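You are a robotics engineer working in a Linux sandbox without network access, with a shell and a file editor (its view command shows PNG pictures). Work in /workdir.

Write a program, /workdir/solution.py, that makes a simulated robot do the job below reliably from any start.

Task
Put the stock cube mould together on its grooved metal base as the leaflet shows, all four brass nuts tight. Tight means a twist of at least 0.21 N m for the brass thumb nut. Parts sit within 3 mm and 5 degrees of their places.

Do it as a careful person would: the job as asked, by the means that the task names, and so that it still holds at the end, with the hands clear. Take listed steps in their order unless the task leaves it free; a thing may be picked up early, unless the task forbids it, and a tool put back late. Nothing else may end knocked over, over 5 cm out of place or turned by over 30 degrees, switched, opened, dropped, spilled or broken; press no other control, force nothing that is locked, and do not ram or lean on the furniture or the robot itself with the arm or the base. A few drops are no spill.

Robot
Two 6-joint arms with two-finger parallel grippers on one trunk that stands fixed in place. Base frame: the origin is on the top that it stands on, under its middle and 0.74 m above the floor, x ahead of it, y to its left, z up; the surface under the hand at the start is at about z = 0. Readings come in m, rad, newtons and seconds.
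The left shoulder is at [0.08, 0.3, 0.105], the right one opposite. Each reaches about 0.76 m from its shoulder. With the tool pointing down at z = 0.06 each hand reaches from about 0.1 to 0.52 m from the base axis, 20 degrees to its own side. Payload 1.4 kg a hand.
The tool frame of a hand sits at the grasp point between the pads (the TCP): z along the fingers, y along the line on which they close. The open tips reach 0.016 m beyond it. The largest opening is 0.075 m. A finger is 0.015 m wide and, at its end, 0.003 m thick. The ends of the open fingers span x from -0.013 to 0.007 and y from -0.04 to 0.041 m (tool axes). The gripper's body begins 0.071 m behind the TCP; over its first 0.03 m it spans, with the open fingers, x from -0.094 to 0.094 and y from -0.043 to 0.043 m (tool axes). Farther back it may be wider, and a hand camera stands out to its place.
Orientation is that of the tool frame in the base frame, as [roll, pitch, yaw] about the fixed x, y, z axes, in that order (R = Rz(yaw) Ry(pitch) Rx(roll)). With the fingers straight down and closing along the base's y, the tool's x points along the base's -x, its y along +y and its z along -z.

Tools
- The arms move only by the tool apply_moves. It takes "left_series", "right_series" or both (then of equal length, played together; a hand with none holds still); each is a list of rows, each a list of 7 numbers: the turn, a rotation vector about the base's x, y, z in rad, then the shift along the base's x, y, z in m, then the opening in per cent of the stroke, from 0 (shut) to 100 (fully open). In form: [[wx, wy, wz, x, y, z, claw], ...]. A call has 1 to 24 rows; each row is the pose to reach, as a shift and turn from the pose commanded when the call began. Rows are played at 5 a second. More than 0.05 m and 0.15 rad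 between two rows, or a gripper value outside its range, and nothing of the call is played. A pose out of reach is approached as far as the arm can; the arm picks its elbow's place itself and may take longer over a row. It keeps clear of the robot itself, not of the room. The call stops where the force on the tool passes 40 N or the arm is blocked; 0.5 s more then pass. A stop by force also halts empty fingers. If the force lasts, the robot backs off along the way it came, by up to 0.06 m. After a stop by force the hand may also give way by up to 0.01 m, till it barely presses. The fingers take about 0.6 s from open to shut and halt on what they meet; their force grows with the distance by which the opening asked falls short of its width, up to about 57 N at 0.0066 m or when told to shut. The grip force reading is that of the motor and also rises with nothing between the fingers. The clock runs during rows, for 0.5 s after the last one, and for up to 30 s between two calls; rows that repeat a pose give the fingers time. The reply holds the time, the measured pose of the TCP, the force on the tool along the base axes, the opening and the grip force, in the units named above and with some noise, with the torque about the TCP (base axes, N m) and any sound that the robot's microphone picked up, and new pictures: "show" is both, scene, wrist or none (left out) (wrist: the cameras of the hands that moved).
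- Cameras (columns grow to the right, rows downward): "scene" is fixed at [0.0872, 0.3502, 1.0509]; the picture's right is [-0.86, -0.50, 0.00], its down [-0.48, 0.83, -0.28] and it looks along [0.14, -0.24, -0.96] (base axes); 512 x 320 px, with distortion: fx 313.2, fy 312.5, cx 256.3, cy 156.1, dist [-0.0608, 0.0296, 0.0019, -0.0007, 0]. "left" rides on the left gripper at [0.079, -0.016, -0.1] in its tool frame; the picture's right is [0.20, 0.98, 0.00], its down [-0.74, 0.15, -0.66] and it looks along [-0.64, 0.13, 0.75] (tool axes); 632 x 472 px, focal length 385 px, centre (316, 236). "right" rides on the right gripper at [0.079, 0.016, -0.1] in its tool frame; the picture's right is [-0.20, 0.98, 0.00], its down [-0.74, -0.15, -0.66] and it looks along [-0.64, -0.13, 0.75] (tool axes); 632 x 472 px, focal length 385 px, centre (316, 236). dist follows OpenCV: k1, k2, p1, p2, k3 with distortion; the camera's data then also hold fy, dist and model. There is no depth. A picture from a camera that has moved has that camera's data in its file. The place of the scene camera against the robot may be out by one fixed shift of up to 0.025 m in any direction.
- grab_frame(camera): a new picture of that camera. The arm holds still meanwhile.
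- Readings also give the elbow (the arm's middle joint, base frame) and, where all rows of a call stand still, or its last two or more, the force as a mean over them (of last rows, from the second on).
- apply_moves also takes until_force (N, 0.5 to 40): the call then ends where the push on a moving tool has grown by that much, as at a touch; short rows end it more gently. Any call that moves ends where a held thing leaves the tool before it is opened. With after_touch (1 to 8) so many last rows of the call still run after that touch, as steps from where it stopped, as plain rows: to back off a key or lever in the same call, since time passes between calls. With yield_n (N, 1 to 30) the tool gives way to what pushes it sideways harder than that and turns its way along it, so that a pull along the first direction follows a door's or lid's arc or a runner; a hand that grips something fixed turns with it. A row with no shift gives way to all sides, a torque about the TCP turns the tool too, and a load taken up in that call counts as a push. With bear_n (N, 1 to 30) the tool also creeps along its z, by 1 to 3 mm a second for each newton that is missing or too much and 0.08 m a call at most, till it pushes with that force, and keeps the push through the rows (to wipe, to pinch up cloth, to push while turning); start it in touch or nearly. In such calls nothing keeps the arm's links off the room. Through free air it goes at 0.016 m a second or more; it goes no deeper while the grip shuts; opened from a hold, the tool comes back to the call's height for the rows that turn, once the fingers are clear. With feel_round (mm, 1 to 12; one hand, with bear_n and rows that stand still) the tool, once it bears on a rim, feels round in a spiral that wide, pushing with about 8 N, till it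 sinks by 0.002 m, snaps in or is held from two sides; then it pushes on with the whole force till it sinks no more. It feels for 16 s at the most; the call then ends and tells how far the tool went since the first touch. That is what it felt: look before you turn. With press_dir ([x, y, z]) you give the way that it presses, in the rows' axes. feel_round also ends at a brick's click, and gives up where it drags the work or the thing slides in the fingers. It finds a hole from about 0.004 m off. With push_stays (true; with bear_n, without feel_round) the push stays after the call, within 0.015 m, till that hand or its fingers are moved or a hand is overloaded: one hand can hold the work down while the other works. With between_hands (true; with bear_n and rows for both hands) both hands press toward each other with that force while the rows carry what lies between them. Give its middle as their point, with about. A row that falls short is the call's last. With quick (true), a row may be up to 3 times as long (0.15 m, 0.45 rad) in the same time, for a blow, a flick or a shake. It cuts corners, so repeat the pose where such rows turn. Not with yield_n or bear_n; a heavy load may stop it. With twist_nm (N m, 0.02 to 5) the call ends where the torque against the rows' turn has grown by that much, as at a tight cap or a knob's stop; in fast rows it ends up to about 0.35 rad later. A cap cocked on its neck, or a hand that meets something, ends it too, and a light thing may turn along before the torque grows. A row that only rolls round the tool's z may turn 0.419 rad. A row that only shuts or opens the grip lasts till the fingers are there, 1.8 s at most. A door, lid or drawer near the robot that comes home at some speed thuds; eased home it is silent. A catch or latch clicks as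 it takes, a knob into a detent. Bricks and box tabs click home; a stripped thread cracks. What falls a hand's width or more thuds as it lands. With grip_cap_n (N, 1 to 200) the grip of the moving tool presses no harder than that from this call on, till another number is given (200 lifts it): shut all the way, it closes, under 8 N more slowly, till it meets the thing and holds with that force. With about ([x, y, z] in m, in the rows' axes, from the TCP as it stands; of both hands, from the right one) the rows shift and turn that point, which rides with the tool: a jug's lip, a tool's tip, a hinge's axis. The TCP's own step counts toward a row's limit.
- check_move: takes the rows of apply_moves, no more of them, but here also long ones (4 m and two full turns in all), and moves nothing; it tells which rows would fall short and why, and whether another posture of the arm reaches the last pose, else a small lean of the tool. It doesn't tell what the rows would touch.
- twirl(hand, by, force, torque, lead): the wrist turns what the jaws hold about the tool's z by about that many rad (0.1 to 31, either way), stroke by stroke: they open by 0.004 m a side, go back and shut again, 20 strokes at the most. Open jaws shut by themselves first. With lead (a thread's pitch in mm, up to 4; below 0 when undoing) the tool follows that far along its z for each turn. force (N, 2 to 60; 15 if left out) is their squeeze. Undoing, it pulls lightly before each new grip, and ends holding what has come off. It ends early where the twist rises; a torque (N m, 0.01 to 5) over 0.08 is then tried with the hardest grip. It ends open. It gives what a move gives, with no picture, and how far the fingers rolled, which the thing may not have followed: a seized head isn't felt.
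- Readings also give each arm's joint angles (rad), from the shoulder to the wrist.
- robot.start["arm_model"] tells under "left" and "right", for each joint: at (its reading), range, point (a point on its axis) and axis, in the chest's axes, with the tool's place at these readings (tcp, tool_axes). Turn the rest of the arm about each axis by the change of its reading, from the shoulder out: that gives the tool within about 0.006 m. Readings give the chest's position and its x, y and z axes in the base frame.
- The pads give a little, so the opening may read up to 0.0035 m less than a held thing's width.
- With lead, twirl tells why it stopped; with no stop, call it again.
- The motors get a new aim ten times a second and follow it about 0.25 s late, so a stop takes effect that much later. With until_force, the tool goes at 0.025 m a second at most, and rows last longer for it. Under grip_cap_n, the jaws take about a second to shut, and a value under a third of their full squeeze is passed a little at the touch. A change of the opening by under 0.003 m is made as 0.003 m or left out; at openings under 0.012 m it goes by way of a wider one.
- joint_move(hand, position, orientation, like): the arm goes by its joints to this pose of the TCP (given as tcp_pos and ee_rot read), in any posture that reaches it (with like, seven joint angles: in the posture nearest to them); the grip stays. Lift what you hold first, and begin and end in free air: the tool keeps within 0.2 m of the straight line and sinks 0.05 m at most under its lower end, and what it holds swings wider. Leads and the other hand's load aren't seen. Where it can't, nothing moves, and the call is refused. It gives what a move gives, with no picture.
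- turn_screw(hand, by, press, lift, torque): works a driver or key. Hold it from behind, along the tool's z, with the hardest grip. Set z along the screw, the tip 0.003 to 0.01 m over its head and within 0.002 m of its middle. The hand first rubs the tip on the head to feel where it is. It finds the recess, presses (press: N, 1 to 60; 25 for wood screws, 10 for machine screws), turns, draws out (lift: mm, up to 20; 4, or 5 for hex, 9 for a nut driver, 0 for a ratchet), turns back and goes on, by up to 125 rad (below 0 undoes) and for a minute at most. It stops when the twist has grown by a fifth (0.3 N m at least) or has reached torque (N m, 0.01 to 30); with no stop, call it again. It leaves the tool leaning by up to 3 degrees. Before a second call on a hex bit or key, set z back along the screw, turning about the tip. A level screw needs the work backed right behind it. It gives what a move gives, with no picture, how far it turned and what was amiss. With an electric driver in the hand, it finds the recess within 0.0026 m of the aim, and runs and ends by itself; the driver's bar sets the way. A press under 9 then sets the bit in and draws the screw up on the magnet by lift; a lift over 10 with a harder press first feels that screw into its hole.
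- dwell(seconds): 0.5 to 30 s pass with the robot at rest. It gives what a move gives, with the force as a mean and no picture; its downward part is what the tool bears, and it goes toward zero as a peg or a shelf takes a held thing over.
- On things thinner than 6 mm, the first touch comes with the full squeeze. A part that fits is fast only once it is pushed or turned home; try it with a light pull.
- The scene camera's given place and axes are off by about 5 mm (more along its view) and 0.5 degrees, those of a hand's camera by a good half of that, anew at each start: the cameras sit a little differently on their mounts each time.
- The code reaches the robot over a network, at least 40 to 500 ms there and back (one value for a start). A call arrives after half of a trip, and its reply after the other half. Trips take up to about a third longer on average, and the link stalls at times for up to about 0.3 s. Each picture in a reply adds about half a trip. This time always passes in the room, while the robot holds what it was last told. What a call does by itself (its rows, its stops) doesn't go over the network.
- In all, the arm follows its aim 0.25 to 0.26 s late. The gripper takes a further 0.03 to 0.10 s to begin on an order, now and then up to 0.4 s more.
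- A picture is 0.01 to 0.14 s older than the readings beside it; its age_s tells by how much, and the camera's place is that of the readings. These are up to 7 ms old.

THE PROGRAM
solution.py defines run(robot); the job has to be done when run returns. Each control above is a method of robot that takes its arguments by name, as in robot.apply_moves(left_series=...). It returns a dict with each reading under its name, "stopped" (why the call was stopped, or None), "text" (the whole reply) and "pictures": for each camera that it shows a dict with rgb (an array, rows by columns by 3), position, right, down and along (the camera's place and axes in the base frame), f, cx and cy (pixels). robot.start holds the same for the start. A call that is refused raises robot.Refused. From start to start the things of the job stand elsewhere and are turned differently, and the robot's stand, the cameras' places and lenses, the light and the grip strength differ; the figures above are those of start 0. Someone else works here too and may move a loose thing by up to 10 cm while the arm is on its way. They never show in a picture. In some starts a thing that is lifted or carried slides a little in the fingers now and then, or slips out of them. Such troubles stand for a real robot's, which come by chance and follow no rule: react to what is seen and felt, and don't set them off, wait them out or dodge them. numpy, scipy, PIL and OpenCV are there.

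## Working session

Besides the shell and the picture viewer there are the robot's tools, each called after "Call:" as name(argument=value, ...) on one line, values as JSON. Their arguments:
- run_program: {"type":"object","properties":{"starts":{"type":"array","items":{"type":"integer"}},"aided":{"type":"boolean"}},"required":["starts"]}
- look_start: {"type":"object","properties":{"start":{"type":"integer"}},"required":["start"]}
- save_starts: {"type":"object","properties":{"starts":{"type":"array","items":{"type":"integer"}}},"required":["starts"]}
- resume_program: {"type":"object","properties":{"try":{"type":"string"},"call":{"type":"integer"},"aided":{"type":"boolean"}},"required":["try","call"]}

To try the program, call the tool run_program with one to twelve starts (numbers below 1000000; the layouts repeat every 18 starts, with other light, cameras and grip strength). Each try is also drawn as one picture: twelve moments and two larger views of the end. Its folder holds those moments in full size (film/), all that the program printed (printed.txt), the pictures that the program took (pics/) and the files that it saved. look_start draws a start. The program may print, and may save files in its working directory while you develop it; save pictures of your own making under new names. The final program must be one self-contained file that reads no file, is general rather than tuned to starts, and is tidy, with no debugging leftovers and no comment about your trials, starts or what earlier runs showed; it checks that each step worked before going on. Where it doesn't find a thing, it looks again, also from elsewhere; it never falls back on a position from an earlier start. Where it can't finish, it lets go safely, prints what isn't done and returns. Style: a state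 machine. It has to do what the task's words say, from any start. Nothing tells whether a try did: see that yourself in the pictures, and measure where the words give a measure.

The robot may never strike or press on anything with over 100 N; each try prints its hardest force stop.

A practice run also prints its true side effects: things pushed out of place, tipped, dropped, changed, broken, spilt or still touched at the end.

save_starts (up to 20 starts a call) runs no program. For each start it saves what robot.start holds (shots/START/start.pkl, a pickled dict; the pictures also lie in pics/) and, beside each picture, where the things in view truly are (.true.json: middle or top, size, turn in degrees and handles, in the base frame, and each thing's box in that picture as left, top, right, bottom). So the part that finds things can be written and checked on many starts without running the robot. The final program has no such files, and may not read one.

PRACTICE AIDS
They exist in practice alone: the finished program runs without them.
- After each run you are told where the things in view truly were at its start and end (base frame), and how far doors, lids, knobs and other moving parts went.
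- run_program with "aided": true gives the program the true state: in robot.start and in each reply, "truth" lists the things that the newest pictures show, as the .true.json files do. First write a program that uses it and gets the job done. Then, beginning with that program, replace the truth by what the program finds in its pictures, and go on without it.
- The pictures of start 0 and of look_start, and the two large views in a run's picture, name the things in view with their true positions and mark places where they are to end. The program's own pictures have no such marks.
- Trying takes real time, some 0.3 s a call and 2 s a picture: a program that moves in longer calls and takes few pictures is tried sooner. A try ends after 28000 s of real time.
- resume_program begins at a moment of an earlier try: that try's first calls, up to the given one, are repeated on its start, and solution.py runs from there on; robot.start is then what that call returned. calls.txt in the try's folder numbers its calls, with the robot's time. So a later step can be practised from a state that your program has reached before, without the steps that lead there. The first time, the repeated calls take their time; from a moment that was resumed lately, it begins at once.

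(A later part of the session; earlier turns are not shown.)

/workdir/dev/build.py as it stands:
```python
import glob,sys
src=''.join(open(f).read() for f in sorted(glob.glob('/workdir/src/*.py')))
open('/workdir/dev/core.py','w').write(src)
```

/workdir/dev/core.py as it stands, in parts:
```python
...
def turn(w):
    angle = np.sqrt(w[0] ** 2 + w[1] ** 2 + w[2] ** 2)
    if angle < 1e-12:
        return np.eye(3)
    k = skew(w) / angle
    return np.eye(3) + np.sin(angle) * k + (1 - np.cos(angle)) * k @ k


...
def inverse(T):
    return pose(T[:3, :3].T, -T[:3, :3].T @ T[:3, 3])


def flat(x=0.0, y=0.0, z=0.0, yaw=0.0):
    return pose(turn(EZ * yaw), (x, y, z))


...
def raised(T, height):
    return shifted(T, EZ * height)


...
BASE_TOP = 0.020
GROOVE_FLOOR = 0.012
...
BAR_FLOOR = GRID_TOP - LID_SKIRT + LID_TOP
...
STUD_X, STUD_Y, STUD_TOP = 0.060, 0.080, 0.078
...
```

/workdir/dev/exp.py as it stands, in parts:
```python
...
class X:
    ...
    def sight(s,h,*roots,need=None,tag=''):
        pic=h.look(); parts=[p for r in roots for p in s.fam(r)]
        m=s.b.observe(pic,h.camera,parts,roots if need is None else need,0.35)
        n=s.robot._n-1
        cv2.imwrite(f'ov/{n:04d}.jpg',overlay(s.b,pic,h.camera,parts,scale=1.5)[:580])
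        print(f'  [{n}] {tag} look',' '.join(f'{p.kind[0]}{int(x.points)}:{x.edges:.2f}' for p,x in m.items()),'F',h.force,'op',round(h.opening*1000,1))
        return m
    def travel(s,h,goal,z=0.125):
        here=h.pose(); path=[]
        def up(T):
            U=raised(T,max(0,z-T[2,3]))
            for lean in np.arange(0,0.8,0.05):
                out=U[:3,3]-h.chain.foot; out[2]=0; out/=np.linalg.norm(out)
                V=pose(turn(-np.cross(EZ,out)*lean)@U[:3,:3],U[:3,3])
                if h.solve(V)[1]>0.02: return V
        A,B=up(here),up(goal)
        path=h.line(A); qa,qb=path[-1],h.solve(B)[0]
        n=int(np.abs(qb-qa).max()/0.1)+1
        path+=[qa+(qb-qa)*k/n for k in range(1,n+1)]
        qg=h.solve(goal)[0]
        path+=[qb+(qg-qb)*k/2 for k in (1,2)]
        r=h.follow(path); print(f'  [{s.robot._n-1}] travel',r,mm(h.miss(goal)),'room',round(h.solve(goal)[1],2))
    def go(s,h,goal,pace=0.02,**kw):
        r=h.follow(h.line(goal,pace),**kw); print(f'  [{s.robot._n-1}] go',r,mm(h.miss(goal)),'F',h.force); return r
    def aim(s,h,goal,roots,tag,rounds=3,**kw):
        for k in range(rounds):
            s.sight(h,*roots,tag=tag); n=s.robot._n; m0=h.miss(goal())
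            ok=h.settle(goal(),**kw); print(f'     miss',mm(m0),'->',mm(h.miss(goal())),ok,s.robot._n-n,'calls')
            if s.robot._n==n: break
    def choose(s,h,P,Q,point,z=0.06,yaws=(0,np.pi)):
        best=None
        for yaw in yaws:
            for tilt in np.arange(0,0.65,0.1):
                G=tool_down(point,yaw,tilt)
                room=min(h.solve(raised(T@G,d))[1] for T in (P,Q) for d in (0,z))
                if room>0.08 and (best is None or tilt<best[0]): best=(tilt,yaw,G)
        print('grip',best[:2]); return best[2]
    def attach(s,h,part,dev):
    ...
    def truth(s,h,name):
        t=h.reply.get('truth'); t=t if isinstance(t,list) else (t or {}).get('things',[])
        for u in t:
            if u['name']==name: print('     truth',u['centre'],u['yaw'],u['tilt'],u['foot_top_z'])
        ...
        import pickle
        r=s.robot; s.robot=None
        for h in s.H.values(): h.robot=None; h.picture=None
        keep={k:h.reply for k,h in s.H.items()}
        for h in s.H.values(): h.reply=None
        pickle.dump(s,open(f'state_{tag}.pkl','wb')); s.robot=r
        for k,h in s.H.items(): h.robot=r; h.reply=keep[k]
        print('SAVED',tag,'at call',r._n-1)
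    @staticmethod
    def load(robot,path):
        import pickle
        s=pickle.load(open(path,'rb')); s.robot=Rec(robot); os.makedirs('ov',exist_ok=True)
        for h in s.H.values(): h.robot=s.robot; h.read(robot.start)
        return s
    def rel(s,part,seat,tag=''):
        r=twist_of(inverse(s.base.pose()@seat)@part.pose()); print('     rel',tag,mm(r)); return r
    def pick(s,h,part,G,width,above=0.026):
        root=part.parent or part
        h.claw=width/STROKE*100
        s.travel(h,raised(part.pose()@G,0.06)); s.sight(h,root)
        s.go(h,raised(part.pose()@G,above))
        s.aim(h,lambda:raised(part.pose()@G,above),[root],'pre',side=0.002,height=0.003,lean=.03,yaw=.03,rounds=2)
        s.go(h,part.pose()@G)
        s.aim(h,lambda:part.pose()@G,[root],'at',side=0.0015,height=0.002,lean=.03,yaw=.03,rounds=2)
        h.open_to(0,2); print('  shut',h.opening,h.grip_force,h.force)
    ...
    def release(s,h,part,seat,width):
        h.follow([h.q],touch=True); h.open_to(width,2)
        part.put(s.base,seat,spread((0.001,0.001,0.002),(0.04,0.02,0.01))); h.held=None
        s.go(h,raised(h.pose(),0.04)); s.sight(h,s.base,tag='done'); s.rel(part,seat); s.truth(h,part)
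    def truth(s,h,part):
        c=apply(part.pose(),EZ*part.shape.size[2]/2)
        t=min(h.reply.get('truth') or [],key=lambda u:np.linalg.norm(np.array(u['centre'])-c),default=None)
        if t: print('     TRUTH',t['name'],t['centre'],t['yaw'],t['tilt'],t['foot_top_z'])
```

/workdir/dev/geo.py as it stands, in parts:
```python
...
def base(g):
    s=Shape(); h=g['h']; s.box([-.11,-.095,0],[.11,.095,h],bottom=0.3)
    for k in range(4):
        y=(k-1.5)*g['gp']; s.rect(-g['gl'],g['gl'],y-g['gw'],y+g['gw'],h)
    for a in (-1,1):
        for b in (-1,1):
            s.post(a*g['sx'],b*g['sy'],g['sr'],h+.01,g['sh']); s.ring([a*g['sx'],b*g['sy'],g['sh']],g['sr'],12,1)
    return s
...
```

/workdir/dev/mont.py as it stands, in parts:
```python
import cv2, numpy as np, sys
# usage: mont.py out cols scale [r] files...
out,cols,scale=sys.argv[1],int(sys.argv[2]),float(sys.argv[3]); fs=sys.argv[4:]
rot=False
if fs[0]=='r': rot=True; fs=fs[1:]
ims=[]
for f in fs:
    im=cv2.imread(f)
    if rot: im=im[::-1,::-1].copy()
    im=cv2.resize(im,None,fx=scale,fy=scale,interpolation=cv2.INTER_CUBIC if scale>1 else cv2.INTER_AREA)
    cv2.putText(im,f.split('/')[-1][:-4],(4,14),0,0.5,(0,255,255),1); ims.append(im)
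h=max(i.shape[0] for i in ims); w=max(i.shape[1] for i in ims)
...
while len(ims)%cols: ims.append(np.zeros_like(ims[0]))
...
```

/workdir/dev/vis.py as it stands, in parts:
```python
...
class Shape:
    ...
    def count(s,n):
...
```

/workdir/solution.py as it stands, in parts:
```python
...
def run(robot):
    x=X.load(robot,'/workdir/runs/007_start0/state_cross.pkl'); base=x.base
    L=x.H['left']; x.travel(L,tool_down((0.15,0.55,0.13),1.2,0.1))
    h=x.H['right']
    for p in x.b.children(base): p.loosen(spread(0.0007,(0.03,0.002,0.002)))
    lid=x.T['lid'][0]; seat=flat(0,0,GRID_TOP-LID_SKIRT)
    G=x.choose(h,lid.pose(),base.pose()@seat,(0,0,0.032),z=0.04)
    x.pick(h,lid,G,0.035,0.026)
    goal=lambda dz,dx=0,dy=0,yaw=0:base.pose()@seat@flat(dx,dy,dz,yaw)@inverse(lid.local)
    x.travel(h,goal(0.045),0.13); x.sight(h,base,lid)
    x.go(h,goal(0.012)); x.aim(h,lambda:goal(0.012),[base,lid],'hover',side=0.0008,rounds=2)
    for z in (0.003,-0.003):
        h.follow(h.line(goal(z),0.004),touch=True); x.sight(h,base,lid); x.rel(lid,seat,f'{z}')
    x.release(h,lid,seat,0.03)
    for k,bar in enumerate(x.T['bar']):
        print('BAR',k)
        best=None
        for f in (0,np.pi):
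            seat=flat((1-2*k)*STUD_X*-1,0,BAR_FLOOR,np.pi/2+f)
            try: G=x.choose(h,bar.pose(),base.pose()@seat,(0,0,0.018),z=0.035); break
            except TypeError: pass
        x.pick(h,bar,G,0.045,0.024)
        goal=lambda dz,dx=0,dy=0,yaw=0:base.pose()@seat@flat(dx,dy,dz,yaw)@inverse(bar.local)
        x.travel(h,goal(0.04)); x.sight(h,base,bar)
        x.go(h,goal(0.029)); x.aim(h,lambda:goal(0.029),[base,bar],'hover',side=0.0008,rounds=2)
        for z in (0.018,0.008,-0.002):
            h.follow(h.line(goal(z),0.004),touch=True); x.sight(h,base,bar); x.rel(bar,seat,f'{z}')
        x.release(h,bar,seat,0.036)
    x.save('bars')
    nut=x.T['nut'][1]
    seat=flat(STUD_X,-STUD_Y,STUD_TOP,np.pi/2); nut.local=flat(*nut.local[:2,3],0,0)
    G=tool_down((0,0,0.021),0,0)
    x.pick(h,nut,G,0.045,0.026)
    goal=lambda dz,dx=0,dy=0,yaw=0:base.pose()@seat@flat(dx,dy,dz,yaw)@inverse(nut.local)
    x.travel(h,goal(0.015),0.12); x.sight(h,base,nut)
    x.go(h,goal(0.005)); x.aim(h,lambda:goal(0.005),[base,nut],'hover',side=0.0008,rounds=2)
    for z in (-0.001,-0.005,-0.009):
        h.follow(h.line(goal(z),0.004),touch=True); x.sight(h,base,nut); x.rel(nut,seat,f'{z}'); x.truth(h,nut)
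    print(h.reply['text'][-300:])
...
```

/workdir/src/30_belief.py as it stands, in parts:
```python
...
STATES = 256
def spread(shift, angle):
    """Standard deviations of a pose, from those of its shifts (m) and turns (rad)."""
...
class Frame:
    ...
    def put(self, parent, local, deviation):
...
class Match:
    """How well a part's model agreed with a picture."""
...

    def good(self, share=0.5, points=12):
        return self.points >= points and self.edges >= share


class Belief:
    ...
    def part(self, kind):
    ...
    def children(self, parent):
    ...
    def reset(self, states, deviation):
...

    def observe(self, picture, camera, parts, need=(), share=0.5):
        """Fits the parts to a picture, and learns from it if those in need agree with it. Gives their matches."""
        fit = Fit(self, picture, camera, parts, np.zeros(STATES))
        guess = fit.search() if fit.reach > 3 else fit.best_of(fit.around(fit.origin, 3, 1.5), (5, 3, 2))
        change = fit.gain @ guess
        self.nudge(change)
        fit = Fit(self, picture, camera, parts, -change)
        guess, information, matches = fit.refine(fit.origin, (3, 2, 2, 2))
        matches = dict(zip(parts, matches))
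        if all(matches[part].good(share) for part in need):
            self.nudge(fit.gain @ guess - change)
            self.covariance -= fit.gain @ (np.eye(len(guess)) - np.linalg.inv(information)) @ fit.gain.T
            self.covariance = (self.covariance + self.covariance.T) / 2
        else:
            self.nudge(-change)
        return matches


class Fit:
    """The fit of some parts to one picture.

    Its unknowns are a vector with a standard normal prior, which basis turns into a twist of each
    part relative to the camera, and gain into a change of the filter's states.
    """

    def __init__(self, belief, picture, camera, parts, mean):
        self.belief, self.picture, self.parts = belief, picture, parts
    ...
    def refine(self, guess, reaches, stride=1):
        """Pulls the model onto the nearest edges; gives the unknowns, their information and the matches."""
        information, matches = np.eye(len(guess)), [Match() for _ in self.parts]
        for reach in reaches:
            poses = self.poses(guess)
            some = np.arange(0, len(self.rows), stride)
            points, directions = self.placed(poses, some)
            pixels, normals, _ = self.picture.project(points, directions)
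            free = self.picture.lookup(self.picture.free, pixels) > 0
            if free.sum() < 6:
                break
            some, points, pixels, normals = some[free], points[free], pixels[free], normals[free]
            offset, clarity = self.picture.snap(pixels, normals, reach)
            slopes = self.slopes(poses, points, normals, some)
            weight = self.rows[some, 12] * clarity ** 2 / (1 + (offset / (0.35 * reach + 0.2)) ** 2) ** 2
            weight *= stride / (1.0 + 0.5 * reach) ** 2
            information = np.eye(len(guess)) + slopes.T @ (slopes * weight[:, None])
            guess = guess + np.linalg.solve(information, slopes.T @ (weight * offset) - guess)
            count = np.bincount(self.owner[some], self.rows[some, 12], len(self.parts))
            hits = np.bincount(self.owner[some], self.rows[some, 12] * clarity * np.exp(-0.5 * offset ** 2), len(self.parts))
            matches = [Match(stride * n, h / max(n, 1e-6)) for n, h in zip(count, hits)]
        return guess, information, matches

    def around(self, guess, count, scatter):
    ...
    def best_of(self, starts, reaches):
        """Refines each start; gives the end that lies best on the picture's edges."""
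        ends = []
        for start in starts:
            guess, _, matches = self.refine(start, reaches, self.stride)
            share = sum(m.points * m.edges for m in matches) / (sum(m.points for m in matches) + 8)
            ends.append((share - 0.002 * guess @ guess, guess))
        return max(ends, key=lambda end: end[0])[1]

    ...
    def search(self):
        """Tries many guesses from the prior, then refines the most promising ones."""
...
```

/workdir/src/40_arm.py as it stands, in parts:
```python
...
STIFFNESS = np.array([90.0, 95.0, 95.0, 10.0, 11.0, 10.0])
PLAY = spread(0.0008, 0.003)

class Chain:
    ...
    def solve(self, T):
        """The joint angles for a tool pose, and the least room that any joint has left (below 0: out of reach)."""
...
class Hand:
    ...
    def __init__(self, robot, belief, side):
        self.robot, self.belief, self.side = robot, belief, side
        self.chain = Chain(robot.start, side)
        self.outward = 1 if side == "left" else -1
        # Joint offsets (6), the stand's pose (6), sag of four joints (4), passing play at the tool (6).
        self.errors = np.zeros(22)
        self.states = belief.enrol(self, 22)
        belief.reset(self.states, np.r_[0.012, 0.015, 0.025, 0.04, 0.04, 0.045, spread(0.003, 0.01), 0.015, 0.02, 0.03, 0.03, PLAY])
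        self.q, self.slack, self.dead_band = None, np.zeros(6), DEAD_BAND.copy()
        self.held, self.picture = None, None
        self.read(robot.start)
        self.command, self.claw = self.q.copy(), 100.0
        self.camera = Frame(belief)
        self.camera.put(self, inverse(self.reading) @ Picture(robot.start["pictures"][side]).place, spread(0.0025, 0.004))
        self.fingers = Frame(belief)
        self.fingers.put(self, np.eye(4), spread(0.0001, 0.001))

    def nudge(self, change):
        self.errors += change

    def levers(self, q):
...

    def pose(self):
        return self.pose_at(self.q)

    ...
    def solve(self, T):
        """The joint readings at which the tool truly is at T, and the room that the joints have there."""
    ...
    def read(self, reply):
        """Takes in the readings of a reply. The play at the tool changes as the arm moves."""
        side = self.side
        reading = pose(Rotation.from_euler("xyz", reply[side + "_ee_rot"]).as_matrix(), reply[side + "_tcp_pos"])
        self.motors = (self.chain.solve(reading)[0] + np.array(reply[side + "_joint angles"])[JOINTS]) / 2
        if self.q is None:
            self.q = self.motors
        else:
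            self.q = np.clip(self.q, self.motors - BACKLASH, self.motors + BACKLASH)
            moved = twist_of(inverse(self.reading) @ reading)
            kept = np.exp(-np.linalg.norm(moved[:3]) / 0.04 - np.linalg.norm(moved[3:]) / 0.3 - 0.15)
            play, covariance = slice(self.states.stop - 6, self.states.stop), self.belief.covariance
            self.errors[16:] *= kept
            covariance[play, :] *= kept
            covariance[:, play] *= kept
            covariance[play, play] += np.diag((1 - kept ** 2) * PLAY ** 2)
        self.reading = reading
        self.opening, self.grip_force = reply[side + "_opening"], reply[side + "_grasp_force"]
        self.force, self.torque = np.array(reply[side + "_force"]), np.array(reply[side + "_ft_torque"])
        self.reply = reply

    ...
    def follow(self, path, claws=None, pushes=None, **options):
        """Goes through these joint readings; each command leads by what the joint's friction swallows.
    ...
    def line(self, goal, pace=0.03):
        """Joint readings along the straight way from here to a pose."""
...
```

View /workdir/dev/a.png

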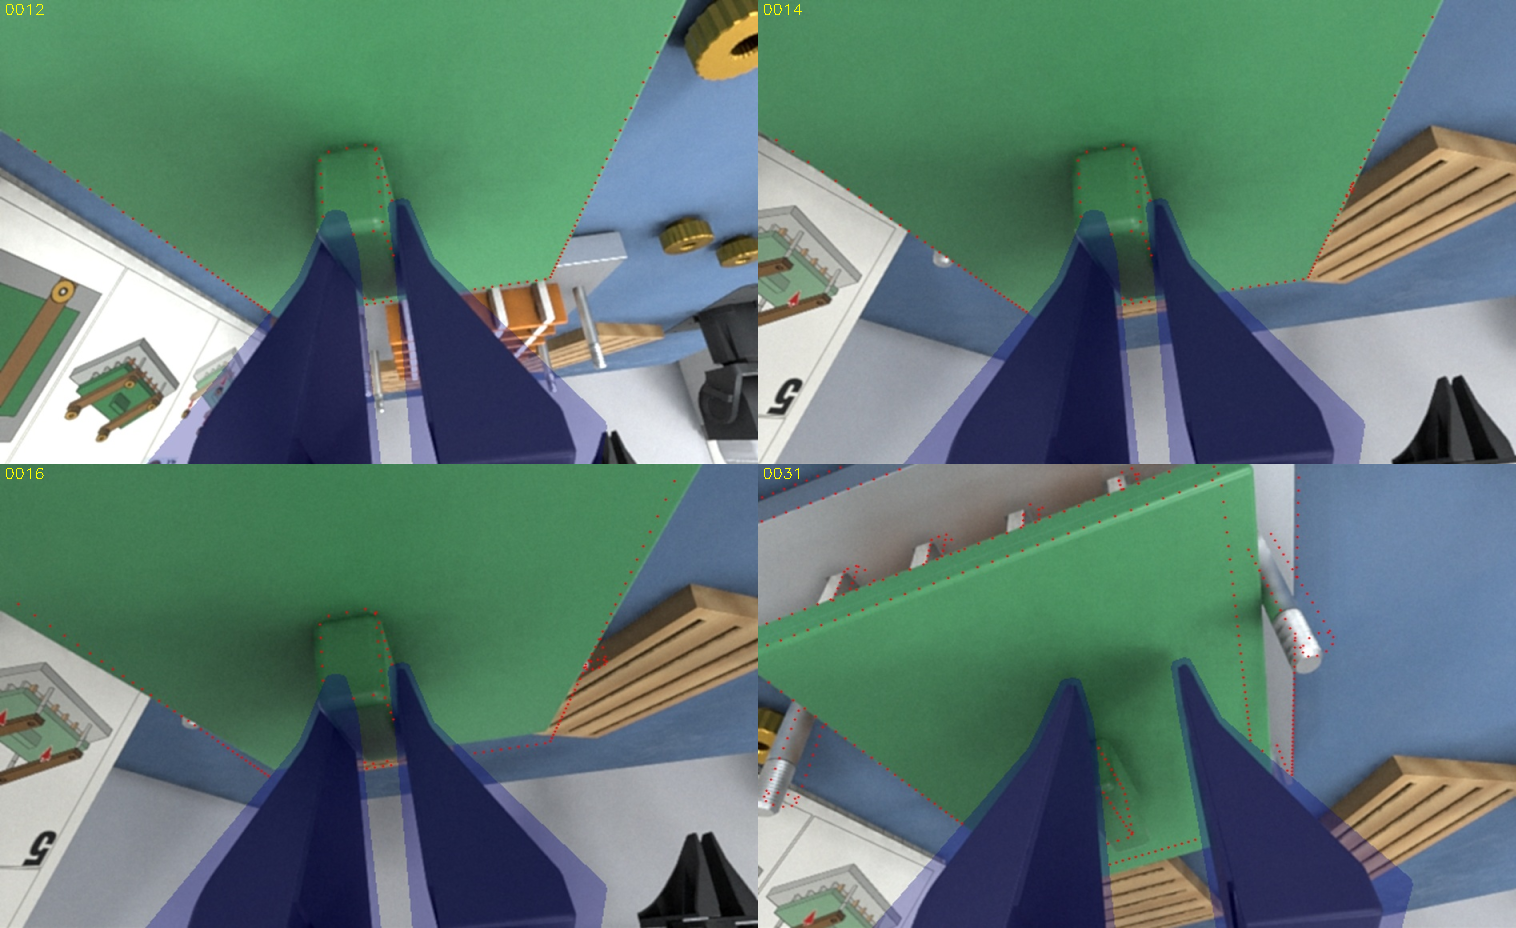

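```bash
cd /workdir && python3 - <<'E'
s=open('dev/exp.py').read()
s=s.replace("""        def up(T):
            U=raised(T,max(0,z-T[2,3]))
            for lean in np.arange(0,0.8,0.05):
                out=U[:3,3]-h.chain.foot; out[2]=0; out/=np.linalg.norm(out)
                V=pose(turn(-np.cross(EZ,out)*lean)@U[:3,:3],U[:3,3])
                if h.solve(V)[1]>0.02: return V
""","""        up=lambda T:s.lean(h,raised(T,max(0,z-T[2,3])))
""")
s=s.replace("    def go(s,h,goal,pace=0.02,**kw):\n","""    def lean(s,h,U):
        for lean in np.arange(0,0.8,0.05):
            out=U[:3,3]-h.chain.foot; out[2]=0; out/=np.linalg.norm(out)
            V=pose(turn(-np.cross(EZ,out)*lean)@U[:3,:3],U[:3,3])
            if h.solve(V)[1]>0.02: return V
        return s.lean(h,raised(U,-0.01))
    def go(s,h,goal,pace=0.02,**kw):
        goal=s.lean(h,goal)
""")
s=s.replace("qg=h.solve(goal)[0]","qg=h.solve(s.lean(h,goal))[0]")
open('dev/exp.py','w').write(s)
s=open('solution.py').read()
s=s.replace("    x.pick(h,lid,G,0.035,0.026)\n","""    h.claw=45
    x.travel(h,raised(base.pose()@seat@G,0.06)); x.sight(h,base)
    x.go(h,raised(base.pose()@seat@G,0.012)); x.sight(h,base)
    x.pick(h,lid,G,0.035,0.026)
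""")
s=s.replace("x.travel(h,goal(0.045),0.13); x.sight(h,base,lid)","x.travel(h,goal(0.045),0.125); x.sight(h,base,lid,need=[lid])")
open('solution.py','w').write(s)
E
```

```text
(no output)
```

Call:
resume_program(try="007_start0", call=260, aided=true)

```text
start 0: the program crashed; ended at 383 s after 35 calls; force stops 0; side effects: none; picture: runs/009_start0/film.png
truly, at the start (base frame, m): mould base middle [0.371, 0.114, 0.039], turned -95.0 degrees; long slat middle [0.19, 0.41, 0.025], turned -126.0 degrees; long slat middle [0.214, 0.392, 0.025], turned -126.0 degrees; long slat middle [0.238, 0.375, 0.025], turned -126.0 degrees; long slat middle [0.263, 0.357, 0.025], turned -126.0 degrees; cross slat middle [0.451, 0.484, 0.021], turned 2.0 degrees; cross slat middle [0.452, 0.452, 0.021], turned 2.0 degrees; cross slat middle [0.454, 0.421, 0.021], turned 2.0 degrees; cross slat middle [0.455, 0.389, 0.021], turned 2.0 degrees; cross slat middle [0.456, 0.357, 0.021], turned 2.0 degrees; cross slat middle [0.457, 0.325, 0.021], turned 2.0 degrees; mould lid middle [0.409, -0.16, 0.018], turned -89.0 degrees; clamp bar middle [0.272, -0.346, 0.006], turned -10.0 degrees; clamp bar middle [0.157, -0.202, 0.006], turned -84.0 degrees; brass thumb nut middle [0.508, 0.071, 0.008], turned -82.0 degrees; brass thumb nut middle [0.281, -0.148, 0.008], turned -86.0 degrees
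truly, at the end (base frame, m): mould base middle [0.371, 0.114, 0.039], turned -95.0 degrees; long slat middle [0.325, 0.118, 0.03], turned -95.0 degrees; long slat middle [0.356, 0.115, 0.03], turned -95.0 degrees; long slat middle [0.385, 0.112, 0.03], turned -95.0 degrees; long slat middle [0.415, 0.11, 0.03], turned -95.0 degrees; cross slat middle [0.364, 0.039, 0.034], turned -5.0 degrees; cross slat middle [0.366, 0.069, 0.034], turned -5.0 degrees; cross slat middle [0.369, 0.099, 0.034], turned -5.0 degrees; cross slat middle [0.371, 0.129, 0.034], turned -5.0 degrees; cross slat middle [0.374, 0.159, 0.034], turned -5.0 degrees; cross slat middle [0.377, 0.188, 0.034], turned -5.0 degrees; mould lid middle [0.365, 0.118, 0.064], turned -95.0 degrees; clamp bar middle [0.272, -0.346, 0.006], turned -10.0 degrees; clamp bar middle [0.157, -0.202, 0.006], turned -84.0 degrees; brass thumb nut middle [0.508, 0.071, 0.008], turned -82.0 degrees; brass thumb nut middle [0.281, -0.148, 0.008], turned -86.0 degrees
odule_as_main
  File "<frozen runpy>", line 88, in _run_code
  File "solution.py", line 27, in run
    x.pick(h,bar,G,0.045,0.024)
    ~~~~~~^^^^^^^^^^^^^^^^^^^^^
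  File "/workdir/dev/exp.py", line 82, in pick
    s.travel(h,raised(part.pose()@G,0.06)); s.sight(h,root)
    ~~~~~~~~^^^^^^^^^^^^^^^^^^^^^^^^^^^^^^
  File "/workdir/dev/exp.py", line 27, in travel
    A,B=up(here),up(goal)
                 ~~^^^^^^
  File "/workdir/dev/exp.py", line 26, in <lambda>
    up=lambda T:s.lean(h,raised(T,max(0,z-T[2,3])))
                ~~~~~~^^^^^^^^^^^^^^^^^^^^^^^^^^^^^
  File "/workdir/dev/exp.py", line 39, in lean
    return s.lean(h,raised(U,-0.01))
           ~~~~~~^^^^^^^^^^^^^^^^^^^
  File "/workdir/dev/exp.py", line 39, in lean
    return s.lean(h,raised(U,-0.01))
           ~~~~~~^^^^^^^^^^^^^^^^^^^
  File "/workdir/dev/exp.py", line 39, in lean
    return s.lean(h,raised(U,-0.01))
           ~~~~~~^^^^^^^^^^^^^^^^^^^
  [Previous line repeated 983 more times]
  File "/workdir/dev/exp.py", line 38, in lean
    if h.solve(V)[1]>0.02: return V
       ~~~~~~~^^^
  File "/workdir/dev/core.py", line 819, in solve
    q = 2 * bent - self.bent(bent - self.errors[:6]) - self.errors[:6]
                   ~~~~~~~~~^^^^^^^^^^^^^^^^^^^^^^^^
  File "/workdir/dev/core.py", line 796, in bent
    return q + self.errors[:6] + np.r_[0, self.errors[12:16] * self.levers(q), 0]
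                                                               ~~~~~~~~~~~^^^
  File "/workdir/dev/core.py", line 793, in levers
    return np.cross(weight - points[1:5], axes[1:5])[:, 2] - (0.3, 0.2, 0, 0)
           ~~~~~~~~^^^^^^^^^^^^^^^^^^^^^^^^^^^^^^^^^
    a = moveaxis(a, axisa, -1)
    source = normalize_axis_tuple(source, a.ndim, 'source')
    axis = tuple(normalize_axis_index(ax, ndim, argname) for ax in axis)
                ^^^^^^^^^^^^^^^^^^^^^^^^^^^^^^^^^^^^^^^^^^^^^^^^^^^^^^^^
RecursionError: maximum recursion depth exceeded
```

```bash
cd /workdir && sed 's/ [lc]0:0.00//g' runs/009_start0/printed.txt | grep -v "pre look\|at look" | cut -c1-130 | head -90
```

```text
  [1] travel None [-1.3  1.7 -2.2 -4.1 -1.   0.1] room 0.29
grip (np.float64(0.5), 3.141592653589793)
  [2] travel None [ -0.2  -2.5  -3.2 -12.1   7.2  -2.1] room 0.28
  [3]  look b112:0.77 l60:0.58 l66:0.64 l66:0.66 l76:0.73 c112:0.84 c123:0.82 c58:0.88 F [-3.7 -2.5 -1.3] op 33.5
  [4] go None [ -0.6   4.    7.   20.2 -12.7   7. ] F [1.2 1.9 0.4]
  [5]  look b133:0.51 l113:0.33 l74:0.18 l118:0.44 l89:0.82 c54:0.73 c76:0.71 c105:0.71 c135:0.68 c81:0.78 F [ 2.3  1.6 -0.3] op 3
  [6] travel None [-1.9 -1.1 -0.1  1.7  3.9 -2.8] room 0.37
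  [7]  look l110:0.64 F [0.6 0.  1.5] op 33.5
  [8] go None [-0.5  0.6 -2.5 -2.3  7.6 -0.6] F [ 0.3 -0.4  1.1]
     miss [ 0.4  0.6 -3.   0.8  8.9 -2. ] -> [ 0.8  0.9  1.4  2.9  0.9 -1.6] True 1 calls
     miss [ 0.7  0.9  1.   3.3  1.4 -2.6] -> [ 0.7  0.9  1.   3.3  1.4 -2.6] True 0 calls
  [12] go None [ 0.5  0.5 -0.1 -0.4  1.2 -0. ] F [ 0.8 -0.3  1.5]
     miss [ 1.4  0.8 -1.4  0.3  1.7  3. ] -> [ 1.4  0.8 -1.4  0.3  1.7  3. ] True 0 calls
  shut 0.0155 57.0 [-0.6  0.4  2.2]
  [15] go None [  3.5   0.8   8.6   7.9 -29.2  -4.5] F [ 0.2 -0.4 -2.6]
  [16] held look l99:0.78 F [ 0.6  0.5 -2.5] op 15.5
  held [ -0.9  -1.2   0.1 -21.7   7.9   0.6] [0.7 0.3 0.3 5.1 4.4 4.8]
  [17] travel None [ 1.9  1.4 -7.3 -4.8 -0.4  0.7] room 0.33
  [18]  look b0:0.00 l100:0.74 F [ 1.5  2.1 -1.4] op 15.5
  [19] go None [-1.4 -0.1  6.6  7.6 -0.7  4.1] F [ 1.2  1.2 -0.7]
  [20] hover look b81:0.33 l100:0.67 F [ 2.4  2.  -0.7] op 15.5
     miss [-1.4 -0.   6.6  7.6 -0.3  3.3] -> [-2.8 -2.6 -5.6 -8.1 14.4  1.9] False 3 calls
  [24] hover look b64:0.59 l100:0.64 F [ 1.7 -0.2 -2.7] op 15.5
     miss [-2.9 -2.9 -5.2 -7.7 13.9  1.5] -> [-1.3 -0.9 -1.7 -5.2 12.3  1.4] False 3 calls
  [29]  look b75:0.29 l100:0.74 F [1.8 1.5 2.1] op 15.5
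     rel 0.003 [-4.2  1.7  8.2  9.7 17.2  3. ]
  [31]  look b77:0.36 l99:0.77 F [2.4 2.8 4. ] op 15.5
     rel -0.003 [-5.1  1.7  7.5 12.7 20.8  2.9]
  [34] go None [ -2.4  -4.3 -16.  -37.   33.5  -1. ] F [-5.2 -7.  -3.3]
  [35] done look b102:0.60 l103:0.47 F [-1.7 -3.7 -1.2] op 29.5
     rel  [-0.3 -0.8  1.9 44.5 24.3  6.9]
     TRUTH mould base [0.371, 0.114, 0.039] -95.0 0 [0.0, 0.078]
BAR 0
Traceback (most recent call last):
  File "solution.py", line 27, in run
    x.pick(h,bar,G,0.045,0.024)
    ~~~~~~^^^^^^^^^^^^^^^^^^^^^
  File "/workdir/dev/exp.py", line 82, in pick
    s.travel(h,raised(part.pose()@G,0.06)); s.sight(h,root)
    ~~~~~~~~^^^^^^^^^^^^^^^^^^^^^^^^^^^^^^
  File "/workdir/dev/exp.py", line 27, in travel
    A,B=up(here),up(goal)
                 ~~^^^^^^
  File "/workdir/dev/exp.py", line 26, in <lambda>
    up=lambda T:s.lean(h,raised(T,max(0,z-T[2,3])))
                ~~~~~~^^^^^^^^^^^^^^^^^^^^^^^^^^^^^
  File "/workdir/dev/exp.py", line 39, in lean
    return s.lean(h,raised(U,-0.01))
           ~~~~~~^^^^^^^^^^^^^^^^^^^
  File "/workdir/dev/exp.py", line 39, in lean
    return s.lean(h,raised(U,-0.01))
           ~~~~~~^^^^^^^^^^^^^^^^^^^
  File "/workdir/dev/exp.py", line 39, in lean
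    return s.lean(h,raised(U,-0.01))
           ~~~~~~^^^^^^^^^^^^^^^^^^^
  File "/workdir/dev/exp.py", line 38, in lean
    if h.solve(V)[1]>0.02: return V
       ~~~~~~~^^^
  File "/workdir/dev/core.py", line 819, in solve
    q = 2 * bent - self.bent(bent - self.errors[:6]) - self.errors[:6]
                   ~~~~~~~~~^^^^^^^^^^^^^^^^^^^^^^^^
  File "/workdir/dev/core.py", line 796, in bent
    return q + self.errors[:6] + np.r_[0, self.errors[12:16] * self.levers(q), 0]
                                                               ~~~~~~~~~~~^^^
  File "/workdir/dev/core.py", line 793, in levers
    return np.cross(weight - points[1:5], axes[1:5])[:, 2] - (0.3, 0.2, 0, 0)
           ~~~~~~~~^^^^^^^^^^^^^^^^^^^^^^^^^^^^^^^^^
RecursionError: maximum recursion depth exceeded
```

```bash
cd /workdir && python3 dev/mont.py dev/a.png 2 0.8 runs/009_start0/ov/00{03,05,20,31}.jpg
```

```text
(no output)
```

View /workdir/dev/a.png

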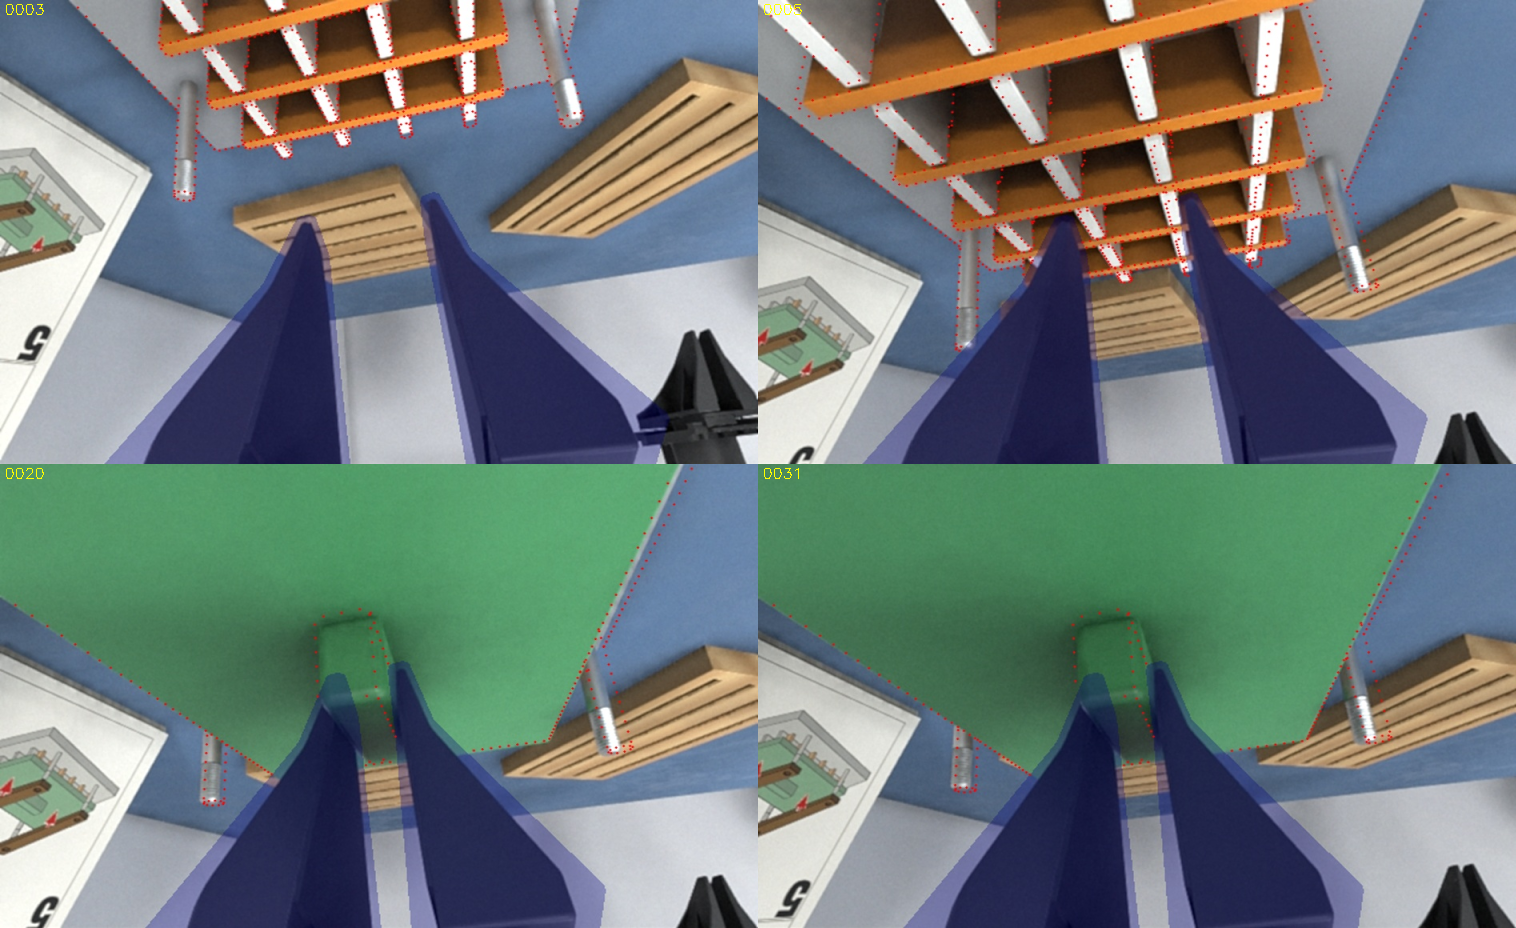

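```bash
cd /workdir && python3 - <<'E'
p='src/30_belief.py'; s=open(p).read()
a=s.index("    def observe(self, picture"); b=s.index("class Fit:")
s=s[:a]+'''    def save(self):
        return [member.save() for member, _ in self.members], self.covariance.copy()

    def restore(self, saved):
        for (member, _), mean in zip(self.members, saved[0]):
            member.restore(mean)
        self.covariance = saved[1].copy()

    def learn(self, picture, camera, parts):
        """Fits the parts to a picture and updates the filter; gives their matches."""
        fit = Fit(self, picture, camera, parts, np.zeros(STATES))
        guess = fit.search() if fit.reach > 3 else fit.best_of(fit.around(fit.origin, 5, 1.3), (5, 3, 2))
        change = fit.gain @ guess
        self.nudge(change)
        fit = Fit(self, picture, camera, parts, -change)
        guess, information, matches = fit.refine(fit.origin, (3, 2, 2, 2))
        self.nudge(fit.gain @ guess - change)
        self.covariance -= fit.gain @ (np.eye(len(guess)) - np.linalg.inv(information)) @ fit.gain.T
        self.covariance = (self.covariance + self.covariance.T) / 2
        return dict(zip(parts, matches))

    def observe(self, picture, camera, parts, need=(), doubts=()):
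        """Learns from a picture if the parts in need agree with it; gives the matches.

        While they agree poorly, each of the doubts (frames with added deviations) is tried in turn.
        """
        before, best = self.save(), None
        for doubt in ({}, *doubts):
            self.restore(before)
            for frame, deviation in doubt.items():
                frame.loosen(deviation)
            matches = self.learn(picture, camera, parts)
            merit = np.mean([match.share() for match in [Match.of(matches.values()), *map(matches.get, need)]])
            if best is None or merit > best[0] + 0.04:
                best = merit, matches, self.save()
            if all(best[1][part].good(0.66, 0) or best[1][part].points < 8 for part in need):
                break
        self.restore(best[2] if all(best[1][part].good() for part in need) else before)
        return best[1]


'''+s[b:]
s=s.replace('''    def good(self, share=0.5, points=12):''','''    @staticmethod
    def of(matches):
        points = sum(match.points for match in matches)
        return Match(points, sum(match.points * match.edges for match in matches) / max(points, 1e-6))

    def share(self):
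        return self.edges * self.points / (self.points + 8)

    def good(self, share=0.5, points=12):''')
s=s.replace("""            share = sum(m.points * m.edges for m in matches) / (sum(m.points for m in matches) + 8)
            ends.append((share - 0.002 * guess @ guess, guess))""","""            ends.append((Match.of(matches).share() - 0.002 * guess @ guess, guess))""")
s=s.replace("""    def pose(self):
        return self.local if self.parent""","""    def save(self):
        return self.local

    def restore(self, local):
        self.local = local

    def pose(self):
        return self.local if self.parent""")
s=s.replace("""            weight *= stride / (1.0 + 0.5 * reach) ** 2
            information""","""            count = np.bincount(self.owner[some], self.rows[some, 12], len(self.parts))
            # The errors along one part's edges go together, so many points count for little more than some.
            weight *= stride / (1.0 + 0.5 * reach) ** 2 / (1 + stride * count[self.owner[some]] / 150)
            information""")
s=s.replace("""            count = np.bincount(self.owner[some], self.rows[some, 12], len(self.parts))
            hits =""","""            hits =""")
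open(p,'w').write(s)
p='src/40_arm.py'; s=open(p).read()
s=s.replace("PLAY = spread(0.0008, 0.003)","PLAY = spread(0.0012, 0.004)")
s=s.replace("""        self.errors += change
""","""        self.errors = self.errors + change

    def save(self):
        return self.errors.copy()

    def restore(self, errors):
        self.errors = errors.copy()

    def loosen(self, deviation):
        self.belief.covariance[self.play_states, self.play_states] += np.diag(deviation ** 2)
""")
s=s.replace("        belief.reset(self.states, np.r_[0.012,","        self.play_states = slice(self.states.stop - 6, self.states.stop)\n        belief.reset(self.states, np.r_[0.012,")
s=s.replace("play, covariance = slice(self.states.stop - 6, self.states.stop), self.belief.covariance","play, covariance = self.play_states, self.belief.covariance")
open(p,'w').write(s)
s=open('dev/exp.py').read()
s=s.replace("        m=s.b.observe(pic,h.camera,parts,roots if need is None else need,0.35)\n","""        for p in s.b.children(s.base):
            if p.seat is not None: p.put(s.base,p.seat,spread((.0005,.0005,.0001),(.015,.001,.003)) if p.kind.endswith('slat') else spread((.001,.001,.0004),(.005,.005,.008)))
        d={h:spread(.003,.01)}
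        if h.held: d[h.held]=spread((.0015,.0003,.0015),(.005,.03,.005))
        m=s.b.observe(pic,h.camera,parts,roots if need is None else need,[d])
""")
s=s.replace("        for h in s.H.values(): h.robot=s.robot; h.read(robot.start)","        for h in s.H.values(): h.robot=s.robot; h.play_states=slice(h.states.stop-6,h.states.stop); h.read(robot.start)")
s=s.replace("s.rel(part,seat); s.truth(h,part)","s.rel(part,seat); s.truth(h,part); part.seat=seat")
s=s.replace("        print('grip',best[:2]); return best[2]","        print('grip',best and best[:2]); return best and best[2]")
s=s.replace("if t: print('     TRUTH'","t=min([u for u in h.reply.get('truth') or [] if part.kind in u['name']],key=lambda u:np.linalg.norm(np.array(u['centre'])-c),default=None)\n        if t: print('     TRUTH'")
open('dev/exp.py','w').write(s)
s=open('solution.py').read()
s=s.replace("    for p in x.b.children(base): p.loosen(spread(0.0007,(0.03,0.002,0.002)))\n","""    for p in x.b.children(base):
        t=p.local[:3,3]; p.seat=flat(0,round(t[1]/.015)*.015,GROOVE_FLOOR) if p.kind=='long slat' else flat(round(t[0]/.015)*.015,0,BASE_TOP,np.pi/2)
""")
a=s.index("    for k,bar in"); b=s.index("    x.save('bars')")
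s=s[:a]+"""    x.save('lid')
    for k,bar in enumerate(x.T['bar'][::-1]):
        print('BAR',k)
        for f in (0,np.pi):
            seat=flat((2*k-1)*STUD_X,0,BAR_FLOOR,np.pi/2+f)
            G=x.choose(h,bar.pose(),base.pose()@seat,(0,0,0.019),z=0.03)
            if G is not None: break
        if G is None: continue
        x.pick(h,bar,G,0.045,0.024)
        goal=lambda dz,dx=0,dy=0,yaw=0:base.pose()@seat@flat(dx,dy,dz,yaw)@inverse(bar.local)
        x.travel(h,goal(0.04)); x.sight(h,base,bar)
        x.go(h,goal(0.029)); x.aim(h,lambda:goal(0.029),[base,bar],'hover',side=0.0008,rounds=2)
        for z in (0.018,0.008,-0.002):
            h.follow(h.line(goal(z),0.004),touch=True); x.sight(h,base,bar); x.rel(bar,seat,f'{z}')
        x.release(h,bar,seat,0.036)
"""+s[b:]
s=s.replace("seat=flat(STUD_X,-STUD_Y,STUD_TOP,np.pi/2); nut.local=flat(*nut.local[:2,3],0,0)","seat=flat(STUD_X,-STUD_Y,STUD_TOP,np.pi/2+0.8); nut.local=flat(*nut.local[:2,3],0,0.6)")
s=s.replace("seat=flat((2*k-1)*STUD_X,","seat=flat((1-2*k)*STUD_X,")
open('solution.py','w').write(s)
E
python3 dev/build.py
```

```text
(no output)
```

Call:
resume_program(try="007_start0", call=260, aided=true)

```text
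start 0: the program ran to its end; ended at 481 s after 92 calls; force stops 0; side effects: cm nut1 is still touched; picture: runs/010_start0/film.png
truly, at the start (base frame, m): mould base middle [0.371, 0.114, 0.039], turned -95.0 degrees; long slat middle [0.19, 0.41, 0.025], turned -126.0 degrees; long slat middle [0.214, 0.392, 0.025], turned -126.0 degrees; long slat middle [0.238, 0.375, 0.025], turned -126.0 degrees; long slat middle [0.263, 0.357, 0.025], turned -126.0 degrees; cross slat middle [0.451, 0.484, 0.021], turned 2.0 degrees; cross slat middle [0.452, 0.452, 0.021], turned 2.0 degrees; cross slat middle [0.454, 0.421, 0.021], turned 2.0 degrees; cross slat middle [0.455, 0.389, 0.021], turned 2.0 degrees; cross slat middle [0.456, 0.357, 0.021], turned 2.0 degrees; cross slat middle [0.457, 0.325, 0.021], turned 2.0 degrees; mould lid middle [0.409, -0.16, 0.018], turned -89.0 degrees; clamp bar middle [0.272, -0.346, 0.006], turned -10.0 degrees; clamp bar middle [0.157, -0.202, 0.006], turned -84.0 degrees; brass thumb nut middle [0.508, 0.071, 0.008], turned -82.0 degrees; brass thumb nut middle [0.281, -0.148, 0.008], turned -86.0 degrees
truly, at the end (base frame, m): mould base middle [0.371, 0.114, 0.039], turned -95.0 degrees; long slat middle [0.326, 0.117, 0.03], turned -95.0 degrees; long slat middle [0.356, 0.115, 0.03], turned -95.0 degrees; long slat middle [0.386, 0.112, 0.03], turned -95.0 degrees; long slat middle [0.415, 0.11, 0.03], turned -95.0 degrees; cross slat middle [0.365, 0.039, 0.034], turned -5.0 degrees; cross slat middle [0.367, 0.068, 0.034], turned -5.0 degrees; cross slat middle [0.37, 0.099, 0.034], turned -5.0 degrees; cross slat middle [0.372, 0.129, 0.034], turned -5.0 degrees; cross slat middle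 [0.375, 0.159, 0.034], turned -5.0 degrees; cross slat middle [0.377, 0.188, 0.034], turned -5.0 degrees; mould lid middle [0.373, 0.117, 0.062], turned -95.0 degrees; clamp bar middle [0.272, -0.346, 0.006], turned -10.0 degrees; clamp bar middle [0.367, 0.055, 0.066], turned 175.0 degrees; brass thumb nut middle [0.508, 0.071, 0.008], turned -82.0 degrees; brass thumb nut middle [0.201, -0.063, 0.01], turned -77.0 degrees
.  -1.6  0.1  3.2  5.4] True 0 calls
  [67] go None [-0.9  0.8 -0.4 -1.6 -0.4  0.4] F [ 0.2 -0.5  1.6]
  [68] at look n84:0.78 F [-0.1  0.6  0.8] op 45.0
     miss [-0.6  1.3 -0.  -3.3 -0.5  2.2] -> [-0.6  1.3 -0.  -3.3 -0.5  2.2] True 0 calls
  shut 0.027 57.2 [1.1 0.5 2.2]
  [70] go None [  0.7   0.9   4.1   6.7 -11.2   0.2] F [ 0.   1.5 -1.9]
  [71] held look n53:0.80 F [-0.2  0.2 -1.3] op 27.0
  held [-0.8  0.1 -0.4 -5.5  0.6  2.6] [ 0.5  0.5  0.6 25.3 12.7 30. ]
  [72] travel None [  -0.3   -0.    -6.6 -141.5   88.2   -4.8] room -0.13
  [73]  look b206:0.68 l147:0.34 b132:0.59 l0:0.00 l0:0.00 l0:0.00 l0:0.00 c15:0.88 c13:0.90 c13:0.87 c13:0.62 c0:0.00 c13:0.58 n53:0.79 F [0.6 0.8 1.4] op 27.0
  [74] go None [  1.8   1.4   3.6  15.1 -11.4  -2.7] F [-0.6 -0.7 -1. ]
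  [75] hover look b181:0.77 l127:0.28 b93:0.65 l0:0.00 l0:0.00 l0:0.00 l0:0.00 c15:0.82 c15:0.89 c15:0.84 c0:0.00 c0:0.00 c15:0.56 n53:0.81 F [-2.3 -1.6 -1.8] op 27.0
     miss [  3.3   1.    3.9 -69.8  39.8  -1.9] -> [  2.9   3.9   4.3 -55.4  36.2  -2.7] False 3 calls
  [79] hover look b182:0.72 l131:0.37 b63:0.52 l0:0.00 l0:0.00 l0:0.00 l0:0.00 c15:0.87 c15:0.96 c15:0.90 c0:0.00 c0:0.00 c16:0.55 n54:0.84 F [0.6 1.7 3.5] op 27.0
     miss [  3.3   2.6   4.1 -58.6  36.3  -1.2] -> [48.1 68.2 39.8  6.9  2.3 -1.6] False 3 calls
  [84]  look b56:0.57 l0:0.00 b0:0.00 l12:0.57 l6:0.66 l0:0.00 l0:0.00 c0:0.00 c0:0.00 c0:0.00 c0:0.00 c0:0.00 c11:0.66 n54:0.84 F [ 1.5  2.  19.8] op 26.7
     rel -0.001 [-160.5  -39.5  -73.7   48.5 -222.5   10.6]
     TRUTH brass thumb nut [0.192, -0.074, 0.01] -78.0 13 [-0.003, 0.022]
  [88]  look b63:0.91 l0:0.00 b0:0.00 l10:0.78 l4:0.98 l0:0.00 l0:0.00 c0:0.00 c0:0.00 c0:0.00 c0:0.00 c0:0.00 c7:0.82 n54:0.83 F [ 1.9  2.9 14.4] op 26.7
     rel -0.005 [-145.6  -38.9  -74.9   53.9 -183.2  -18.3]
     TRUTH brass thumb nut [0.2, -0.065, 0.009] -79.0 10 [-0.002, 0.021]
  [92]  look b55:0.63 l0:0.00 b0:0.00 l12:0.89 l6:0.96 l0:0.00 l0:0.00 c0:0.00 c0:0.00 c0:0.00 c0:0.00 c0:0.00 c12:0.93 n53:0.82 F [ 2.7  2.3 16.5] op 26.7
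     rel -0.009 [-143.3  -38.3  -74.5   31.8 -199.8   14.2]
     TRUTH brass thumb nut [0.201, -0.063, 0.01] -77.0 12 [-0.002, 0.022]
ight_grasp_force: 57.0
right_joint angles: [0.958, 0.068, 0.0, 2.168, 0.756, 1.593, 0.182]
right_elbow: [0.082, -0.2689, 0.368]
right joints allow a turn about the tool's z of: [1.92, -2.443]
chest position: [0.0001, -0.0, 0.105]
chest axes: [[1.0, 0.0, 0.0001], [0.0, 1.0, 0.0], [-0.0001, 0.0, 1.0]]
SAVED nut at call 92
```

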